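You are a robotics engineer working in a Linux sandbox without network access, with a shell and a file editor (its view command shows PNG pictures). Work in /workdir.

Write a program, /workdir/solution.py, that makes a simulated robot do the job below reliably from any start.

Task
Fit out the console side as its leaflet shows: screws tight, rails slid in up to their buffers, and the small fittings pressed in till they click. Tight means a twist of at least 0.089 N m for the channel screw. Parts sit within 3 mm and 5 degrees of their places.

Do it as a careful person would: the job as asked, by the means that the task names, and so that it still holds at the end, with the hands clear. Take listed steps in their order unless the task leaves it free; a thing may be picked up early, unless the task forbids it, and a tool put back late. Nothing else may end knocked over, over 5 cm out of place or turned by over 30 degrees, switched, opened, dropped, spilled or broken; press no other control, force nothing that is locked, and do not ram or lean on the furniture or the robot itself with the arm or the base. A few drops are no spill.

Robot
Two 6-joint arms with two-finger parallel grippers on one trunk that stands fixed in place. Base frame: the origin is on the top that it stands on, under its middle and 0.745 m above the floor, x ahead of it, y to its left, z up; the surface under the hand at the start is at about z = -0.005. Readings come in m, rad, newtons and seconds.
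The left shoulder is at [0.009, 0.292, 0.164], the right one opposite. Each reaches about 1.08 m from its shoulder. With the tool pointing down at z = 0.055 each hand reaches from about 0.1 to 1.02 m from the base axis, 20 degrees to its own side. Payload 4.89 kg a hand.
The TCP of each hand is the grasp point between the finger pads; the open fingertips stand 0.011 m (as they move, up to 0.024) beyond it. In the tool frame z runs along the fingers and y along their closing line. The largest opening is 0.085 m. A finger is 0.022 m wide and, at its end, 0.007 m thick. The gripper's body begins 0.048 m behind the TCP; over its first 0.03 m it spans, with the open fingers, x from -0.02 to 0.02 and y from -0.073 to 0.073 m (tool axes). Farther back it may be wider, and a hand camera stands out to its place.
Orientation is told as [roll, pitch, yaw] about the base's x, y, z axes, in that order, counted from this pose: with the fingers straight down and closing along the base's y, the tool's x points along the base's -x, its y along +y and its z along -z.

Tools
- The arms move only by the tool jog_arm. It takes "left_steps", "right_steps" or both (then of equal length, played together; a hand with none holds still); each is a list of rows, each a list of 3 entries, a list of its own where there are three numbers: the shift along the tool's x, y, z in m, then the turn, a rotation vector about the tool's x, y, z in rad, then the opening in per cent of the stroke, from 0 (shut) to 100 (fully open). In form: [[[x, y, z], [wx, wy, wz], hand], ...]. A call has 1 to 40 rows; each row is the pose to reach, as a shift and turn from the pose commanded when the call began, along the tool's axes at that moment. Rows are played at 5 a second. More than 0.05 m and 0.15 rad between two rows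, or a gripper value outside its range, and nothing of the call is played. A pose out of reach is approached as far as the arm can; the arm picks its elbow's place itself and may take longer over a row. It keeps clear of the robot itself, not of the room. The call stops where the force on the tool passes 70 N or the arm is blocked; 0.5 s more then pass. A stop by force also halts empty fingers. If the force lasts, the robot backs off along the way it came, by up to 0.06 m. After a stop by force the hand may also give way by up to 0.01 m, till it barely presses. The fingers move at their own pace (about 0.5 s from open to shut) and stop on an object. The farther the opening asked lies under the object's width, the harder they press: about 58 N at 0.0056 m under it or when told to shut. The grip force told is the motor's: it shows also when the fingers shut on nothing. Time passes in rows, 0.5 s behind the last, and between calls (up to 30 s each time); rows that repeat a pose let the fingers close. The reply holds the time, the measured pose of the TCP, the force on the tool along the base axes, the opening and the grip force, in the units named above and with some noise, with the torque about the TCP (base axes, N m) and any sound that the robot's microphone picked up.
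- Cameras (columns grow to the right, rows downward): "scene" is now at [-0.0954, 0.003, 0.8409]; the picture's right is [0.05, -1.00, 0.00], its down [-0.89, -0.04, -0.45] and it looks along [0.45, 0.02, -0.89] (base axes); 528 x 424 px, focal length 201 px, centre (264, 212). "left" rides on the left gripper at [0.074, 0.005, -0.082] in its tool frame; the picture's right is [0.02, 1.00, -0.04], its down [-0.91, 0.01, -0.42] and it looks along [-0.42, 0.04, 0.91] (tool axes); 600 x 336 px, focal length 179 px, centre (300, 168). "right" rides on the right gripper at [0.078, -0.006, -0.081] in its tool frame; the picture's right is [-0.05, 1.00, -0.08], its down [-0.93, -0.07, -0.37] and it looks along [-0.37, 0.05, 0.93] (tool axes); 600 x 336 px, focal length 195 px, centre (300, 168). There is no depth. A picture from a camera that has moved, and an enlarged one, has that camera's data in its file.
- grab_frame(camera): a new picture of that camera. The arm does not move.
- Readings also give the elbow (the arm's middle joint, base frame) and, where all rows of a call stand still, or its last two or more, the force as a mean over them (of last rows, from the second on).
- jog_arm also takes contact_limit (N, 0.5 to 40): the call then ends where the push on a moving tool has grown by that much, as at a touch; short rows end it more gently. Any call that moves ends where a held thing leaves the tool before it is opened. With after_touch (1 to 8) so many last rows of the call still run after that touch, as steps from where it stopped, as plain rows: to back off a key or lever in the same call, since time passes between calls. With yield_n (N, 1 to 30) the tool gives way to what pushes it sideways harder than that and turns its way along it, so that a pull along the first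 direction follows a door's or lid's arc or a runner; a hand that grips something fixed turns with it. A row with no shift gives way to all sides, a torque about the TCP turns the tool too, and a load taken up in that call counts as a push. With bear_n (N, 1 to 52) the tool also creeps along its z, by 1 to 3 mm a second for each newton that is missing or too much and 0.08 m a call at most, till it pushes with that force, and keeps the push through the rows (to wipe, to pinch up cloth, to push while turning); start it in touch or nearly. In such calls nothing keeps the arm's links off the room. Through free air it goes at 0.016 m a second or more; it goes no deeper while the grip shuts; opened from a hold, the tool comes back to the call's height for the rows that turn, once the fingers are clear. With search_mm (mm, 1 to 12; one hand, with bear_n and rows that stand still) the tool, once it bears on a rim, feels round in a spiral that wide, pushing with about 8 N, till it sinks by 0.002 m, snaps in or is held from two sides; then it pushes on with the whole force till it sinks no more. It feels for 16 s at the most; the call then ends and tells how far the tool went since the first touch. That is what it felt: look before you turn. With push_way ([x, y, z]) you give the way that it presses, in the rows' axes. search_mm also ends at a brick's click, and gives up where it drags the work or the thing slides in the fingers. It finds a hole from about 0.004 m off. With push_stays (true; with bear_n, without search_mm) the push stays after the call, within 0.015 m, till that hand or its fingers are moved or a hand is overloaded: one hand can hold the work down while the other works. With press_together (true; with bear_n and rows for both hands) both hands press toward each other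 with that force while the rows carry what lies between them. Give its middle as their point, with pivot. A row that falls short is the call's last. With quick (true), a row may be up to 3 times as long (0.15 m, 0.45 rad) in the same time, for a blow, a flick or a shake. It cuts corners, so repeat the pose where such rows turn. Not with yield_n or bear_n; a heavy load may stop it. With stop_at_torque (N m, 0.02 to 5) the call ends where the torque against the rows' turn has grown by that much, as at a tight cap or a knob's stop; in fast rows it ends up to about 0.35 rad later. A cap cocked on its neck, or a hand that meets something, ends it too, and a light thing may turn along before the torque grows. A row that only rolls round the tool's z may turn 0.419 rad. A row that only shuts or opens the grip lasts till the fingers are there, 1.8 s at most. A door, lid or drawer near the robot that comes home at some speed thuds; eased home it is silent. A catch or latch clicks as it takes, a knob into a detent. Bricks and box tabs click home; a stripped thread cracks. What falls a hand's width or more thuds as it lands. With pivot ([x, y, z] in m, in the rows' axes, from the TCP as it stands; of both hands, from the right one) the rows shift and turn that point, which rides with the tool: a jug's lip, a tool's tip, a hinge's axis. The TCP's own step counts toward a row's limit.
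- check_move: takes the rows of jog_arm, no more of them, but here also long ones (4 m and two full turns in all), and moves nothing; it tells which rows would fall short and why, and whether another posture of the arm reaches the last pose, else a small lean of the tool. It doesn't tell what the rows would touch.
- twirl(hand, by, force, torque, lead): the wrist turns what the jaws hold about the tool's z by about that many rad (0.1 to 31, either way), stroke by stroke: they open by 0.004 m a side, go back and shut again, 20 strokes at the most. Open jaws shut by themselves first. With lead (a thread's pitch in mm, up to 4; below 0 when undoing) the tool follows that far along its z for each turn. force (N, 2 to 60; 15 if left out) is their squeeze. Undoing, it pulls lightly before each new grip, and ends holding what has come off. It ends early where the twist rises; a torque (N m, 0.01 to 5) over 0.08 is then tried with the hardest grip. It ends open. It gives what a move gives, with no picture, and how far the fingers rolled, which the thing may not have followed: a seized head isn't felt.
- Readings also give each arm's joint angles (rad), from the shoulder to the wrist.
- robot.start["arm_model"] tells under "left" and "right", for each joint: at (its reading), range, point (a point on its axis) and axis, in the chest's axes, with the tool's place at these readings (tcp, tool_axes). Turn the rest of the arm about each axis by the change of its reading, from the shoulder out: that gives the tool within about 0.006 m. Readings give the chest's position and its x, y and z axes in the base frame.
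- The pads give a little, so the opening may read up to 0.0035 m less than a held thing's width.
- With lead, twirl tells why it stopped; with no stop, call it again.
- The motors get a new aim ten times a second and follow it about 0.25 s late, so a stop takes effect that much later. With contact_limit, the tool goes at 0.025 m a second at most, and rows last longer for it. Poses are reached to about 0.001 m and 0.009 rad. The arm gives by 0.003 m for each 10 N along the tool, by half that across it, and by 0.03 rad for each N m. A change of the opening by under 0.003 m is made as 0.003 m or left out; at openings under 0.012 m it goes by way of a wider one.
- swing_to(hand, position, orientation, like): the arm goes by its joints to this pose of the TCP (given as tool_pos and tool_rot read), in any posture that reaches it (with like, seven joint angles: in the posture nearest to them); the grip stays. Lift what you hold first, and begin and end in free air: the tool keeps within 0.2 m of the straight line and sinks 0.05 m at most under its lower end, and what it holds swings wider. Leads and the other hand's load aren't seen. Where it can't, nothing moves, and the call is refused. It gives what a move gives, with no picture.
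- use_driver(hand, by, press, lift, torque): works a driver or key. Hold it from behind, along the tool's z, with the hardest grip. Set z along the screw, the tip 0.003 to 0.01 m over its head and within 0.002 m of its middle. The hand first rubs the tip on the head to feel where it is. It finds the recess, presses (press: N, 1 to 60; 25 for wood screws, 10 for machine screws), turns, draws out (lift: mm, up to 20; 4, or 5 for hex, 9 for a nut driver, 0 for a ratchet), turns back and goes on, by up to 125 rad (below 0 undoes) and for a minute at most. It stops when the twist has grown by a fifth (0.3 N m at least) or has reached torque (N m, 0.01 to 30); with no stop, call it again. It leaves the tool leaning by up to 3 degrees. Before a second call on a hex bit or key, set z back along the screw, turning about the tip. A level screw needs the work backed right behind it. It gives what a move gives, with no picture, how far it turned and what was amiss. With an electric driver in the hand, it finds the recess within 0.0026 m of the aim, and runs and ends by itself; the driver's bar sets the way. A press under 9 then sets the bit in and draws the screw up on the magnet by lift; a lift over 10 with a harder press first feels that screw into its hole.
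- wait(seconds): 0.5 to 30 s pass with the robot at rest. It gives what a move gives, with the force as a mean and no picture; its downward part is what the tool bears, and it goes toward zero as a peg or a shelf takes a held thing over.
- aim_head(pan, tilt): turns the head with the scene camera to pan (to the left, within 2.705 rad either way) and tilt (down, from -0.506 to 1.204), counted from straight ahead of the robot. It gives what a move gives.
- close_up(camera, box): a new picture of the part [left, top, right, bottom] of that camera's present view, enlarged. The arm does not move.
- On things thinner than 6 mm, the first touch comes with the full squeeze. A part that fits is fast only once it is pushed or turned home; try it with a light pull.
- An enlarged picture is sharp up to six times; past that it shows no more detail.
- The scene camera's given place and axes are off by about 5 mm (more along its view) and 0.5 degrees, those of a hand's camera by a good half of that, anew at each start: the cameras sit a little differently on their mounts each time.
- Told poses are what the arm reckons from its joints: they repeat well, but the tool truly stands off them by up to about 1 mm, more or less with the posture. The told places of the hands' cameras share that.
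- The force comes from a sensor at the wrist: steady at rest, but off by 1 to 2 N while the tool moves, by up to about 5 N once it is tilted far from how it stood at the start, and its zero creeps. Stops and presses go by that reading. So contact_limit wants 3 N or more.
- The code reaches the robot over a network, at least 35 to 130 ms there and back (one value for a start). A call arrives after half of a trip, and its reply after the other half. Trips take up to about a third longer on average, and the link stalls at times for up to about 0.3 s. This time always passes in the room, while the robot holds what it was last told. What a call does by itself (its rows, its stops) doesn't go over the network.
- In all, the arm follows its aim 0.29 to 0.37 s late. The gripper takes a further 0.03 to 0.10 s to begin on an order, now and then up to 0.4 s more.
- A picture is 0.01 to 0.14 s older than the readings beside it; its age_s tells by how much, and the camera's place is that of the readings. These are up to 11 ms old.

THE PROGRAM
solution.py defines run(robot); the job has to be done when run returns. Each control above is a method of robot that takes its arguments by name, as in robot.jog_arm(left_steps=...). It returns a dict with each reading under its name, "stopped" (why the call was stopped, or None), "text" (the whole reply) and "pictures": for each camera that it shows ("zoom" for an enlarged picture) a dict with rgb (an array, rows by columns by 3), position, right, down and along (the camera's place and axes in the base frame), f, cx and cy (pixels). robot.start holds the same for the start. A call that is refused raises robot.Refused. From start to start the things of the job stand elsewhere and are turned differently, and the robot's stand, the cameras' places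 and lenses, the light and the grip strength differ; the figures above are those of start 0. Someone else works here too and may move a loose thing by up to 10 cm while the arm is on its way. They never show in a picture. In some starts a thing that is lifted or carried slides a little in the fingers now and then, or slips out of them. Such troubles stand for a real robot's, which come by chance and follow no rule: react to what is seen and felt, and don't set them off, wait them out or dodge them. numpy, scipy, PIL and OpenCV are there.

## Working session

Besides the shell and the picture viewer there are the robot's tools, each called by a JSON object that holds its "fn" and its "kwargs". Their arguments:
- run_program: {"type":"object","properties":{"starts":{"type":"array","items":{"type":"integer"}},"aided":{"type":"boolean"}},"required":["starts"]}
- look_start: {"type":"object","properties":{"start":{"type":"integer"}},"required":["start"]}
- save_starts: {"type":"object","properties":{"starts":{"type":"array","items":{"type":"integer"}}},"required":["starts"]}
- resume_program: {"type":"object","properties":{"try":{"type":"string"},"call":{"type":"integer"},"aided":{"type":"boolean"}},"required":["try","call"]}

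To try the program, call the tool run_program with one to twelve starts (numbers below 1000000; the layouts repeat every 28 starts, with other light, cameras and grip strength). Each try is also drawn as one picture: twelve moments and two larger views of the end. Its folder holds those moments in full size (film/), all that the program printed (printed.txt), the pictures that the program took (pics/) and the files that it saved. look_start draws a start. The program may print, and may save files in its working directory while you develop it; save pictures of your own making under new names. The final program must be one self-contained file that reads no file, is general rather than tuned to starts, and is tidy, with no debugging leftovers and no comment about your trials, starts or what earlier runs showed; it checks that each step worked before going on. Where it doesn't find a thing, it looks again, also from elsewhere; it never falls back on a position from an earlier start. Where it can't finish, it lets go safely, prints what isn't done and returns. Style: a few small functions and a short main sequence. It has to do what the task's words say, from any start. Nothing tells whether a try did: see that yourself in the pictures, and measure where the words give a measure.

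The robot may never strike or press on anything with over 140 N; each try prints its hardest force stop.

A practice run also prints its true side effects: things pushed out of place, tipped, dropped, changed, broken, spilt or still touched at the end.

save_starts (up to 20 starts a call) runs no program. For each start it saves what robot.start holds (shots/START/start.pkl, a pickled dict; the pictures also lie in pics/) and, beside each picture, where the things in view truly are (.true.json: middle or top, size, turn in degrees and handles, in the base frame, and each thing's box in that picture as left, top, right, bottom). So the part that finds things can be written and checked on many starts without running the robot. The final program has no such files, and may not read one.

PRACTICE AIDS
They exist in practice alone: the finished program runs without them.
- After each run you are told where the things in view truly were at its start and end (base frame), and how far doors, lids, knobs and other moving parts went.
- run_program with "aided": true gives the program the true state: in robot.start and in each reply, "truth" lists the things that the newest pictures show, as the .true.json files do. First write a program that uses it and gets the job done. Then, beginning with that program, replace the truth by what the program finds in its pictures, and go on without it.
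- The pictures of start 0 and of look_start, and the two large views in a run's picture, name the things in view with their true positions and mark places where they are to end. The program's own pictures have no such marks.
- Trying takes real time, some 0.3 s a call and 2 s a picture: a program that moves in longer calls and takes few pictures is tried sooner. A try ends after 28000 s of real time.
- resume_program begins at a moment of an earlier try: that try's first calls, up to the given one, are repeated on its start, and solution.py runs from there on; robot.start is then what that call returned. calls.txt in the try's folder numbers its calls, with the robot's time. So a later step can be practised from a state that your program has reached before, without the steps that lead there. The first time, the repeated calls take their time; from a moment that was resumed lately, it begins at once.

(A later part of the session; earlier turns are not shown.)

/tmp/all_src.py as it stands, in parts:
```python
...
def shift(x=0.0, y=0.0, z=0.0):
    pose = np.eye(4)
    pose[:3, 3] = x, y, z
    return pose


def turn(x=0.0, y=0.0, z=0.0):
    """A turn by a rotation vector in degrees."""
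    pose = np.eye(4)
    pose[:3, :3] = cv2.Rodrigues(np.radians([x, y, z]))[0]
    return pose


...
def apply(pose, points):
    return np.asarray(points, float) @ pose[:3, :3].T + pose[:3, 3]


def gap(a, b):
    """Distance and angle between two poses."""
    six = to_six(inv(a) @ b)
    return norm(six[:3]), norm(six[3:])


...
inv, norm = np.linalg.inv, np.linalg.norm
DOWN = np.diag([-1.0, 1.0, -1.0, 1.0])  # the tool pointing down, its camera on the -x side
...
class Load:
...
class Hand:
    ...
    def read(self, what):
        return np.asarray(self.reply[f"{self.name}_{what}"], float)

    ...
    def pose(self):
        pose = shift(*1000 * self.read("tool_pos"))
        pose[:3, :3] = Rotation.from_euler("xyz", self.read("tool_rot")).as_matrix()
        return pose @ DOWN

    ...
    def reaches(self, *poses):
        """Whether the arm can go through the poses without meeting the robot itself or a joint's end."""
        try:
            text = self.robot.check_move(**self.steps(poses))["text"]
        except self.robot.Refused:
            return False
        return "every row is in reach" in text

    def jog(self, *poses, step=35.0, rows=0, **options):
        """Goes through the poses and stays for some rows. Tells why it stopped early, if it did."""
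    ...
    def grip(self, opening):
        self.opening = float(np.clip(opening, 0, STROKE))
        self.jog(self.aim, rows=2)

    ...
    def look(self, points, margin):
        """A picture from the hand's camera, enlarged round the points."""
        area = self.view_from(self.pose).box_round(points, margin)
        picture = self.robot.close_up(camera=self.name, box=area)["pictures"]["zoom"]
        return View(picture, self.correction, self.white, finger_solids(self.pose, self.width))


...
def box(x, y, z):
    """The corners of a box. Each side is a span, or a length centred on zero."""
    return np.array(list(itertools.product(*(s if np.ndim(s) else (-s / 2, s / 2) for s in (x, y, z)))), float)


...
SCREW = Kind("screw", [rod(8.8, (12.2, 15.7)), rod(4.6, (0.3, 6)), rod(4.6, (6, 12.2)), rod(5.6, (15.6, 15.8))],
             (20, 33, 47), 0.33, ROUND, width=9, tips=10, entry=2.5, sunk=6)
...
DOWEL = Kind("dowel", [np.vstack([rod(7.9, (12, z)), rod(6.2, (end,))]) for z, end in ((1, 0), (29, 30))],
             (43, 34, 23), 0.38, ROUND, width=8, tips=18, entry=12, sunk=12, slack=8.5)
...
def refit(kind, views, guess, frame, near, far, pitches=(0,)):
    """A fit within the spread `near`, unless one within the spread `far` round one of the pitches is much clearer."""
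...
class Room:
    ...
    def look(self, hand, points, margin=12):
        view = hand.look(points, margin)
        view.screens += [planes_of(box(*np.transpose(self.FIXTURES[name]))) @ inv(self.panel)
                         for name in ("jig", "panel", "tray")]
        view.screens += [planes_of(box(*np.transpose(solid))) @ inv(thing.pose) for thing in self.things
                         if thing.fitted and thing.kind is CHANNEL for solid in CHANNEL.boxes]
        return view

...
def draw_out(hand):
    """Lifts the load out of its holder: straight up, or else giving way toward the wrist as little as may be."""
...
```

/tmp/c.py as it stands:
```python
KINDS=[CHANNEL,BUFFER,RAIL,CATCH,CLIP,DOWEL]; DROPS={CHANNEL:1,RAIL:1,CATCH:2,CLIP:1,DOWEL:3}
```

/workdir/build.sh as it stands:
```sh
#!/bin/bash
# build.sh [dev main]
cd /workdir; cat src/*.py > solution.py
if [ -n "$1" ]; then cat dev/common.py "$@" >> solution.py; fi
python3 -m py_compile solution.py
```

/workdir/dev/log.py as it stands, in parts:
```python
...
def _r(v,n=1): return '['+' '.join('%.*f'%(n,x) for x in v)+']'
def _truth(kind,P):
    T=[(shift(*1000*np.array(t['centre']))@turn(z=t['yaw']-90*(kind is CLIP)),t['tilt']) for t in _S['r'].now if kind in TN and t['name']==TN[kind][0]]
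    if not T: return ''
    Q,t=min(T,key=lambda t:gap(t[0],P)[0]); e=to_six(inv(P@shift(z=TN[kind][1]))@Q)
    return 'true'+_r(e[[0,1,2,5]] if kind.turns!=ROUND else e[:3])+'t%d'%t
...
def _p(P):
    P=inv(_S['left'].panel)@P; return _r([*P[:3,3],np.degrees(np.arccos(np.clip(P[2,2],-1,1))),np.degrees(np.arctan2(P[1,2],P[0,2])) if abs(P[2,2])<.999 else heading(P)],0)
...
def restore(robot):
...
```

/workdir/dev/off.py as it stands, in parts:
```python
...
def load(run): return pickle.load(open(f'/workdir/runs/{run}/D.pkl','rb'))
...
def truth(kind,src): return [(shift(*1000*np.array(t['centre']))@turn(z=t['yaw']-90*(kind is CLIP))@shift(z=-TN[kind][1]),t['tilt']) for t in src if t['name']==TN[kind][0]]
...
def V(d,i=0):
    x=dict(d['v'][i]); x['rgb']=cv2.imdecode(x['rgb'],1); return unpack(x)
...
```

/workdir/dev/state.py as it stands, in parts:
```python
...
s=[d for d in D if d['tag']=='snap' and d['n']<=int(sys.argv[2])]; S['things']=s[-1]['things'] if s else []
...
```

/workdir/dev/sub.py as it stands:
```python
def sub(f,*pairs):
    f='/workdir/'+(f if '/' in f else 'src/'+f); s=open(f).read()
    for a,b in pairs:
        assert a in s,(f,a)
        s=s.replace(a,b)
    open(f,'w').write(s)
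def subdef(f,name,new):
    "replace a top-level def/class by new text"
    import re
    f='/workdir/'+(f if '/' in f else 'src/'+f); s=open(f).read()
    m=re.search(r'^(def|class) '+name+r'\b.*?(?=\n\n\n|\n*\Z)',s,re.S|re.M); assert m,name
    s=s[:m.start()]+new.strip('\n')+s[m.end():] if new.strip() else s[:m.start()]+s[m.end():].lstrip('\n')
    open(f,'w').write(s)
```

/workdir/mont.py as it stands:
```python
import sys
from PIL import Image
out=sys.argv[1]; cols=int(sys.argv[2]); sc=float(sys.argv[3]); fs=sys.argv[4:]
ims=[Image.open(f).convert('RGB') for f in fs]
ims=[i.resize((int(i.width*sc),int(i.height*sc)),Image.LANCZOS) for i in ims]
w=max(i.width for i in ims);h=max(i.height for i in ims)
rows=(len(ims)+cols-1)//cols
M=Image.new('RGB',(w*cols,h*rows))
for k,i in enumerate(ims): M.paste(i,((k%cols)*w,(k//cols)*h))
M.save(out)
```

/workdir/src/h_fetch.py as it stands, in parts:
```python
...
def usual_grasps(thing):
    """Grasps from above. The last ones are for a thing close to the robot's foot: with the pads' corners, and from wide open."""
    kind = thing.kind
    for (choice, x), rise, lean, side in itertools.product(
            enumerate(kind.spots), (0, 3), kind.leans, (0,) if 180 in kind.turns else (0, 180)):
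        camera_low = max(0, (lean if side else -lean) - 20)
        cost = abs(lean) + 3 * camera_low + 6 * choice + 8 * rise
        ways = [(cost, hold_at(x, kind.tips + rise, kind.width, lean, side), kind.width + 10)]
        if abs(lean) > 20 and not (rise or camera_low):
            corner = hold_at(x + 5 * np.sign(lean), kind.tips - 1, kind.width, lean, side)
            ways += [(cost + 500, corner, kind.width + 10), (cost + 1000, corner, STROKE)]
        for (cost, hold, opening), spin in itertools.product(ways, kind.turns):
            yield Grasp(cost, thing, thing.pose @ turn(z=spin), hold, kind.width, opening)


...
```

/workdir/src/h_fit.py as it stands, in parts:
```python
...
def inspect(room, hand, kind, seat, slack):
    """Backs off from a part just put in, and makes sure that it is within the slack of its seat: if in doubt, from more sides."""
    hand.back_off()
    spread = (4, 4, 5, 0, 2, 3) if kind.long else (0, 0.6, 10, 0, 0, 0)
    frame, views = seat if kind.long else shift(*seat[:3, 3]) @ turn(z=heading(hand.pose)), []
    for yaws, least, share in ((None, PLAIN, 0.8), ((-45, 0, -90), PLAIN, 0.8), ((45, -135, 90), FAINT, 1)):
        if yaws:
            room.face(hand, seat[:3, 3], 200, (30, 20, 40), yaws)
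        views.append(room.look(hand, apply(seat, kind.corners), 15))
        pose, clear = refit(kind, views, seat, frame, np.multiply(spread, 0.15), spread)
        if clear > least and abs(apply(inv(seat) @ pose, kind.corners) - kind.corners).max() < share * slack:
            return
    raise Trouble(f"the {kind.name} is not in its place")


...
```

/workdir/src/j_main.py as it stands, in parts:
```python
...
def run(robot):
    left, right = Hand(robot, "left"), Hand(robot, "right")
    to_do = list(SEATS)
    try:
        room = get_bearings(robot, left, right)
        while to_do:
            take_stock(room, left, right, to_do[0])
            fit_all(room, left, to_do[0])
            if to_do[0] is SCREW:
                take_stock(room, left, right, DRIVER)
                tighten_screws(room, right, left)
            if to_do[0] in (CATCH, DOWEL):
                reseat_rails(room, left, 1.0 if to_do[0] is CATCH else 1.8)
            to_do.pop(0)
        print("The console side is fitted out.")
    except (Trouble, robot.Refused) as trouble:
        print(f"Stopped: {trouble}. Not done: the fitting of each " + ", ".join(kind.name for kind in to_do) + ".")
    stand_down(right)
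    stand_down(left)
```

View /tmp/m.png

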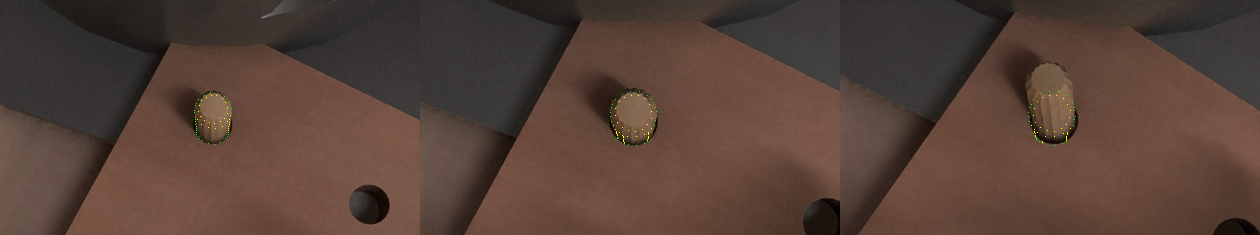

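```bash
cd /workdir && cat dev/common.py | head -40; cat dev/state.py; cat > dev/t9.py <<'E'
def trial(robot):
    room,L,R=restore(robot)
    def pic(n):
        v=L.look(apply(L.pose,box(50,50,(10,40))),5); cv2.imwrite('p%s.png'%n,np.clip(v.rgb[...,::-1],0,255).astype(np.uint8))
    def st(t): print(t,_p(L.pose@DOWN),_r(apply(inv(L.panel),L.pose[:3,3])),'w%.1f'%L.width,L.read('finger_force'),_r(L.read('contact_force')),_truth(DOWEL,L.panel@shift(415,-115,-38)@turn(z=113)))
    back=-L.aim[:2,2]/norm(L.aim[:2,2]); L.opening=85
    print([(d,z,L.reaches(shift(*-d*back,z)@L.aim)) for d in(1.5,3,5,8) for z in(0,-2)])
    if FWD: L.jog(shift(*3*back,2)@L.aim); L.jog(shift(*-(FWD+3)*back,-2-DZ)@L.aim,rows=2)
    st('open'); L.grip(12); pic(0); st('12'); L.grip(0); pic(1); st('shut')
    L.load=Load(DOWEL,inv(L.pose)@L.panel@shift(415,-115,-38),L.width,L.panel@shift(415,-115,-38))
    n=robot.n; draw_out(L); pic(2); print('checks',robot.n-n-2,'w%.1f'%L.width,_truth(DOWEL,L.load_pose))
E
python3 dev/state.py 060_start145 838; echo "FWD=0;DZ=0" > /tmp/c.py; ./build.sh dev/log.py /tmp/state.py /tmp/c.py dev/t9.py
```

```text
# ---- dev helpers
import pickle as _pk
from PIL import Image as _Im
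np.set_printoptions(precision=2,suppress=True,linewidth=200)
TRUTH={}
def things(r):
    t=r.get('truth')
    return [] if t is None else (t['things'] if isinstance(t,dict) else t)
def extra(r):
    return ' | '.join(l for l in r['text'].split('\n') if not l.startswith(('time:','left_','right_','chest','head pan','left joints','right joints','stops so far')))
def six(p): return np.r_[p[:3,3],Rotation.from_matrix(p[:3,:3]).as_euler('xyz',degrees=True)]
def savepic(name,v): _Im.fromarray(v.rgb.astype(np.uint8)).save(name+'.png')
def pack(v): return dict(rgb=v.rgb.astype(np.uint8),f=v.f,centre=v.centre,size=v.size,told=v.told,pose=v.pose)
class Spy:
    def __init__(s,robot): s._r=robot; s.start=robot.start; s.Refused=robot.Refused; s.T=list(things(robot.start)); s.n=0; s.now=[]
    def __getattr__(s,k):
        f=getattr(s._r,k)
        def g(**kw):
            s.n+=1
            r=f(**kw)
            if r.get('pictures'):
                s.now=things(r)
                for x in s.now:
                    s.T=[y for y in s.T if not (y['name']==x['name'] and norm(np.array(y['centre'])-x['centre'])<.006)]+[x]
            return r
        return g
    def where(s,name):
        return [shift(*1000*np.array(x['centre']))@turn(z=x['yaw']) for x in sorted(s.T,key=lambda x:x['centre'][0] if 'runner' in name and 'buf' not in name else -x['centre'][1]) if x['name']==name]
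VERBOSE=[0]
_jog=Hand.jog
def _vjog(s,*poses,**kw):
    r=_jog(s,*poses,**kw)
    e=to_six(inv(poses[-1])@s.pose); x=extra(s.reply)
    if VERBOSE[0]>1 or (VERBOSE[0] and (x or norm(e[:3])>1.3 or norm(e[3:])>.8 or len(kw)>1)):
        print(' #%d'%s.robot.n,s.name[0],six(s.pose)[[0,1,2,5]].round(1),'e',e.round(1),'F',s.read('contact_force'),'w',round(s.width,1),{k:v for k,v in kw.items() if k!='step'} or '',x.replace('the force on the tool changed by as much as was asked; the commanded pose now lies on the row\'s line, as far along as the tool got','touch')[:330])
    return r
Hand.jog=_vjog
def start0(robot):
    robot=Spy(robot); L,R=Hand.__new__(Hand),Hand.__new__(Hand)
    for h,n in((L,'left'),(R,'right')):
# state.py run n -> /tmp/state.py
import pickle,sys,numpy as np
D=pickle.load(open(f'/workdir/runs/{sys.argv[1]}/D.pkl','rb')); S={d['hand']:[np.asarray(d[k]).tolist() for k in('PN','c','m','white')] for d in D if d['tag']=='cal'}
s=[d for d in D if d['tag']=='snap' and d['n']<=int(sys.argv[2])]; S['things']=s[-1]['things'] if s else []
open('/tmp/state.py','w').write('STATE='+repr(S)+'\n')
```

{"fn": "resume_program", "kwargs": {"try": "060_start145", "call": 838, "aided": true}}

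```text
start 145: the program ran to its end; ended at 1365 s after 19 calls; force stops 0; side effects: none; picture: runs/061_start145/film.png
truly, at the start (base frame, m): runner channel middle [0.234, 0.343, 0.009], turned -95.0 degrees; runner rail middle [0.427, 0.362, 0.018], turned -87.0 degrees; runner channel middle [0.344, 0.316, 0.009], turned -95.0 degrees; runner rail middle [0.492, 0.3, 0.018], turned -96.0 degrees; runner buffer middle [0.266, -0.221, 0.023], turned -87.0 degrees; release catch middle [0.304, -0.266, 0.017], turned -98.0 degrees; panel clip middle [0.252, -0.32, 0.017], turned -8.0 degrees; runner buffer middle [0.257, -0.273, 0.023], turned -88.0 degrees; release catch middle [0.291, -0.356, 0.017], turned -98.0 degrees; panel clip middle [0.243, -0.384, 0.017], turned -8.0 degrees; cross screwdriver middle [0.448, -0.322, 0.097], turned -109.0 degrees; electric cross screwdriver middle [0.42, -0.401, 0.155], turned -109.0 degrees; way bar (green end pushed in: it drives in; red: o middle [0.415, -0.4, 0.105], slid to 0.005 (shut -0.005, open 0.005); console side leaflet middle [0.608, 0.065, 0.129], turned -94.0 degrees; tool block middle [0.435, -0.361, 0.031], turned -109.0 degrees; console side middle [0.323, 0.004, 0.029], turned -98.0 degrees
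truly, at the end (base frame, m): runner channel middle [0.37, 0.018, 0.042], turned -98.0 degrees; runner rail middle [0.371, 0.027, 0.054], turned -98.0 degrees; runner channel middle [0.281, 0.031, 0.042], turned -98.0 degrees; runner rail middle [0.281, 0.04, 0.054], turned -98.0 degrees; runner buffer middle [0.265, -0.081, 0.051], turned -98.0 degrees; panel clip middle [0.259, -0.119, 0.043], turned 82.0 degrees; release catch middle [0.378, 0.077, 0.058], turned -98.0 degrees; panel clip middle [0.348, -0.132, 0.043], turned 82.0 degrees; fluted dowel middle [0.15, -0.39, 0.015], turned -103.0 degrees; tool block middle [0.434, -0.361, 0.031], turned -109.0 degrees; electric cross screwdriver middle [0.423, -0.402, 0.155], turned -108.0 degrees; cross screwdriver middle [0.448, -0.322, 0.097], turned -109.0 degrees; console side middle [0.322, 0.004, 0.029], turned -98.0 degrees
truly, parts that move: way bar (green end pushed in: it drives in; red: o slides from -5 (shut) to 5 (open) mm: 5 at the start, 5 to 5 on the way, 5 at the end; electric cross screwdriver shaft turns from 0 (shut) to 360 (open) degrees: 0.1 at the start, -7812.4 to 0.1 on the way, -7812.4 at the end
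[(1.5, 0, True), (1.5, -2, True), (3, 0, True), (3, -2, True), (5, 0, True), (5, -2, True), (8, 0, False), (8, -2, False)]
open [407 -96 3 38 114] [406.7 -96.3 2.9] w85.3 0.1 [1.3 0.1 -0.4] true[-0.1 0.1 0.2]t0
12 [407 -96 3 38 114] [406.7 -96.2 2.8] w11.9 0.1 [1.5 0.2 -0.4] true[-0.1 0.1 0.2]t0
shut [407 -95 5 38 114] [406.7 -95.3 4.7] w0.0 41.2 [1.6 -0.2 3.2] true[-1.0 0.4 0.2]t11
#19 STOP stopped in row 4 (left hand): the held thing left the tool; the commanded pose is now the measured one
#19 TROUBLE the left arm was stopped in row 4 (left hand): the held thing left the tool; the commanded pose is n
#19  1973, in trial
    n=robot.n; draw_out(L); pic(2); print('checks',robot.n-n-2,'w%.1f'%L.width,_truth(DOWEL,L.load_pose))
               ~~~~~~~~^^^
  File "solution.py", line 1384, in draw_out
    hand.move(*way, step=5)
    ~~~~~~~~~^^^^^^^^^^^^^^
  File "solution.py", line 212, in move
    raise Trouble(f"the {self.name} arm was {self.reply['stopped']}")
<run_path>.Trouble: the left arm was stopped in row 4 (left hand): the held thing left the tool; the commanded pose is now the measured one

calls 19 cpu 2 real 1619
```

```bash
cd /workdir && python3 mont.py /tmp/m.png 2 0.9 runs/061_start145/p0.png runs/061_start145/p1.png
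```

```text
(no output)
```

View /tmp/m.png

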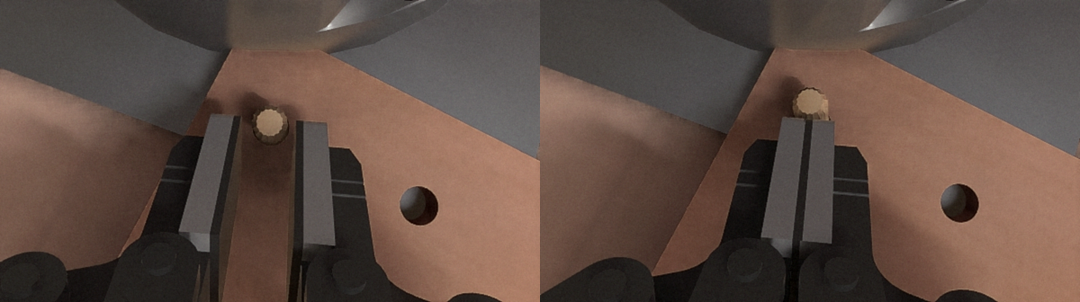

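```bash
cd /workdir; echo "FWD=2.5;DZ=0" > /tmp/c.py; ./build.sh dev/log.py /tmp/state.py /tmp/c.py dev/t9.py
```

```text
(no output)
```

{"fn": "resume_program", "kwargs": {"try": "060_start145", "call": 838, "aided": true}}

```text
start 145: the program ran to its end; ended at 1369 s after 24 calls; force stops 0; side effects: sp dowel5 is still touched; picture: runs/062_start145/film.png
truly, at the start (base frame, m): runner channel middle [0.234, 0.343, 0.009], turned -95.0 degrees; runner rail middle [0.427, 0.362, 0.018], turned -87.0 degrees; runner channel middle [0.344, 0.316, 0.009], turned -95.0 degrees; runner rail middle [0.492, 0.3, 0.018], turned -96.0 degrees; runner buffer middle [0.266, -0.221, 0.023], turned -87.0 degrees; release catch middle [0.304, -0.266, 0.017], turned -98.0 degrees; panel clip middle [0.252, -0.32, 0.017], turned -8.0 degrees; runner buffer middle [0.257, -0.273, 0.023], turned -88.0 degrees; release catch middle [0.291, -0.356, 0.017], turned -98.0 degrees; panel clip middle [0.243, -0.384, 0.017], turned -8.0 degrees; cross screwdriver middle [0.448, -0.322, 0.097], turned -109.0 degrees; electric cross screwdriver middle [0.42, -0.401, 0.155], turned -109.0 degrees; way bar (green end pushed in: it drives in; red: o middle [0.415, -0.4, 0.105], slid to 0.005 (shut -0.005, open 0.005); console side leaflet middle [0.608, 0.065, 0.129], turned -94.0 degrees; tool block middle [0.435, -0.361, 0.031], turned -109.0 degrees; console side middle [0.323, 0.004, 0.029], turned -98.0 degrees
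truly, at the end (base frame, m): runner channel middle [0.37, 0.018, 0.042], turned -98.0 degrees; runner rail middle [0.371, 0.027, 0.054], turned -98.0 degrees; runner channel middle [0.281, 0.031, 0.042], turned -98.0 degrees; runner rail middle [0.281, 0.04, 0.054], turned -98.0 degrees; runner buffer middle [0.265, -0.081, 0.051], turned -98.0 degrees; panel clip middle [0.259, -0.119, 0.043], turned 82.0 degrees; panel clip middle [0.348, -0.132, 0.043], turned 82.0 degrees; fluted dowel middle [0.168, -0.386, 0.037], turned -95.0 degrees; tool block middle [0.434, -0.361, 0.031], turned -109.0 degrees; electric cross screwdriver middle [0.423, -0.402, 0.155], turned -108.0 degrees; cross screwdriver middle [0.448, -0.322, 0.097], turned -109.0 degrees; console side middle [0.322, 0.004, 0.029], turned -98.0 degrees
truly, parts that move: way bar (green end pushed in: it drives in; red: o slides from -5 (shut) to 5 (open) mm: 5 at the start, 5 to 5 on the way, 5 at the end
[(1.5, 0, True), (1.5, -2, True), (3, 0, True), (3, -2, True), (5, 0, True), (5, -2, True), (8, 0, False), (8, -2, False)]
open [407 -99 3 38 114] [407.5 -98.9 3.0] w85.3 0.1 [1.5 0.1 -0.7] true[-0.1 0.1 0.2]t0
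12 [408 -99 3 38 113] [407.9 -98.7 2.6] w11.9 0.1 [0.4 0.1 -0.7] true[-0.1 0.1 0.2]t0
shut [408 -99 3 38 113] [407.9 -98.7 2.6] w7.9 50.4 [0.5 0.2 -0.3] true[-0.1 0.1 0.2]t1
checks 4 w7.9 true[-0.6 0.4 0.3]t8
calls 24 cpu 1 real 14
```

```bash
cd /workdir && cat > /tmp/e.py <<'E'
exec(open('dev/sub.py').read())
sub('h_fetch.py',("x + 5 * np.sign(lean)","x + 2.5 * np.sign(lean)"))
sub('h_fit.py',
('''    spread = (4, 4, 5, 0, 2, 3) if kind.long else (0, 0.6, 10, 0, 0, 0)
''',''),
('''        pose, clear = refit(kind, views, seat, frame, np.multiply(spread, 0.15), spread)
''','''        spread = (4, 4, 5, 0, 2, 3) if kind.long else (1.5, 1.5, 4, 0, 0, 0) if yaws else (0, 0.6, 10, 0, 0, 0)
        pose, clear = refit(kind, views, seat, frame, np.multiply(spread, 0.15), spread)
'''))
E
python3 /tmp/e.py; cat > /tmp/a.py <<'E'
exec(open('/workdir/dev/off.py').read())
for run in sorted(glob.glob('runs/05[3-9]_*')+glob.glob('runs/060_*')):
    try: D=load(run[5:])
    except Exception: continue
    for d in D:
        if d['tag']=='inspect' and d['kind']=='screw' and len(d['v'])>1:
            sp=np.array((1.5,1.5,4,0,0,0)); P,q=refit(SCREW,[V(d,i) for i in range(len(d['v']))],d['guess'],d['frame'],.15*sp,sp)
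            T=min(truth(SCREW,d['T']),key=lambda t:gap(t[0],P)[0],default=(P,-1))
            print(run[5:],d['n'],len(d['v']),'%.2f -> %.2f'%(d['q'],q),apply(inv(d['guess']),P[:3,3]).round(1),apply(inv(d['guess']),T[0][:3,3]).round(1),T[1])
E
python3 /tmp/a.py
```

```text
056_start68 173 2 0.51 -> 0.60 [-0.2 -0.5 -1.3] [-0.4 -0.6  0. ] 0
056_start74 242 2 0.48 -> 0.57 [-0.5 -0.1 -0.8] [-1.3 -0.6 -1.1] 0
056_start74 245 3 0.43 -> 0.54 [-0.5 -0.1 -0.8] [-1.3 -0.6 -1.1] 0
057_start69 302 2 0.50 -> 0.52 [-0.2 -0.3 -0.6] [-0.6 -0.8 -0.3] 0
057_start69 327 2 0.51 -> 0.57 [-0.3 -0.4 -1.2] [-0.6 -0.8 -0.3] 0
060_start124 213 2 0.44 -> 0.53 [-0.2 -0.5 -1. ] [-0.4 -1.  -1. ] 0
060_start124 216 3 0.42 -> 0.52 [-0.3 -0.4 -0.8] [-0.4 -1.  -1. ] 0
060_start95 200 2 0.41 -> 0.63 [-1.3 -1.5 -0.1] [-1.2 -2.5 -0.8] 0
060_start95 203 3 0.30 -> 0.62 [-1.3 -1.6 -0.2] [-1.2 -2.5 -0.8] 0
060_start95 250 2 0.49 -> 0.57 [-0.2  0.4 -0.9] [-1.5  0.2 -0.8] 0
060_start95 253 3 0.53 -> 0.55 [-0.2  0.4 -0.9] [-1.5  0.2 -0.8] 0
```

```bash
cd /workdir; cat > /tmp/e.py <<'E'
exec(open('dev/sub.py').read())
sub('j_main.py',("    except (Trouble, robot.Refused) as trouble:\n","    except Exception as trouble:  # whatever it is, the hands are to let go safely\n"))
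import glob
for k,f in enumerate(sorted(glob.glob('src/*.py'))):
    s=open(f).read().strip('\n'); open(f,'w').write('\n\n'*(k>0)+s+'\n')
E
python3 /tmp/e.py; ./build.sh; python3 - <<'E'
import ast,re,collections
s=open('/workdir/solution.py').read(); t=ast.parse(s)
names=collections.Counter(re.findall(r'[A-Za-z_]\w*',s))
defs=[n.name for n in ast.walk(t) if isinstance(n,(ast.FunctionDef,ast.ClassDef))]+[x.id for n in t.body if isinstance(n,ast.Assign) for y in n.targets for x in ast.walk(y) if isinstance(x,ast.Name)]
print('unused',[d for d in defs if names[d]<2])
for f in ast.walk(t):
    if isinstance(f,ast.FunctionDef):
        st={x.id for x in ast.walk(f) if isinstance(x,ast.Name) and isinstance(x.ctx,ast.Store)}|{a.arg for a in f.args.args}; ld={x.id for x in ast.walk(f) if isinstance(x,ast.Name) and isinstance(x.ctx,ast.Load)}
        if st-ld-{'_','self'}: print(f.name,st-ld)
L=s.split('\n'); print(len(L),max(map(len,L)),sum(len(l)>125 for l in L),'\n\n\n\n' in s, sorted([(f.end_lineno-f.lineno,f.name) for f in ast.walk(t) if isinstance(f,ast.FunctionDef)])[-5:])
print(re.findall(r'.*(?:truth|open\(|trial|debug|\bstarts\b|\bruns?\b).*',s))
E
cp -r src bak/src_ctx10b
```

```text
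unused ['__post_init__']
1824 130 6 False [(25, 'return_driver'), (26, 'calibrate'), (29, 'arm_shape'), (33, 'fit'), (36, 'take')]
['        """The poses as rows for this arm, with turns that run on past half a circle."""', 'def run(robot):']
```

```bash
cd /workdir && ./build.sh dev/log.py
```

```text
(no output)
```

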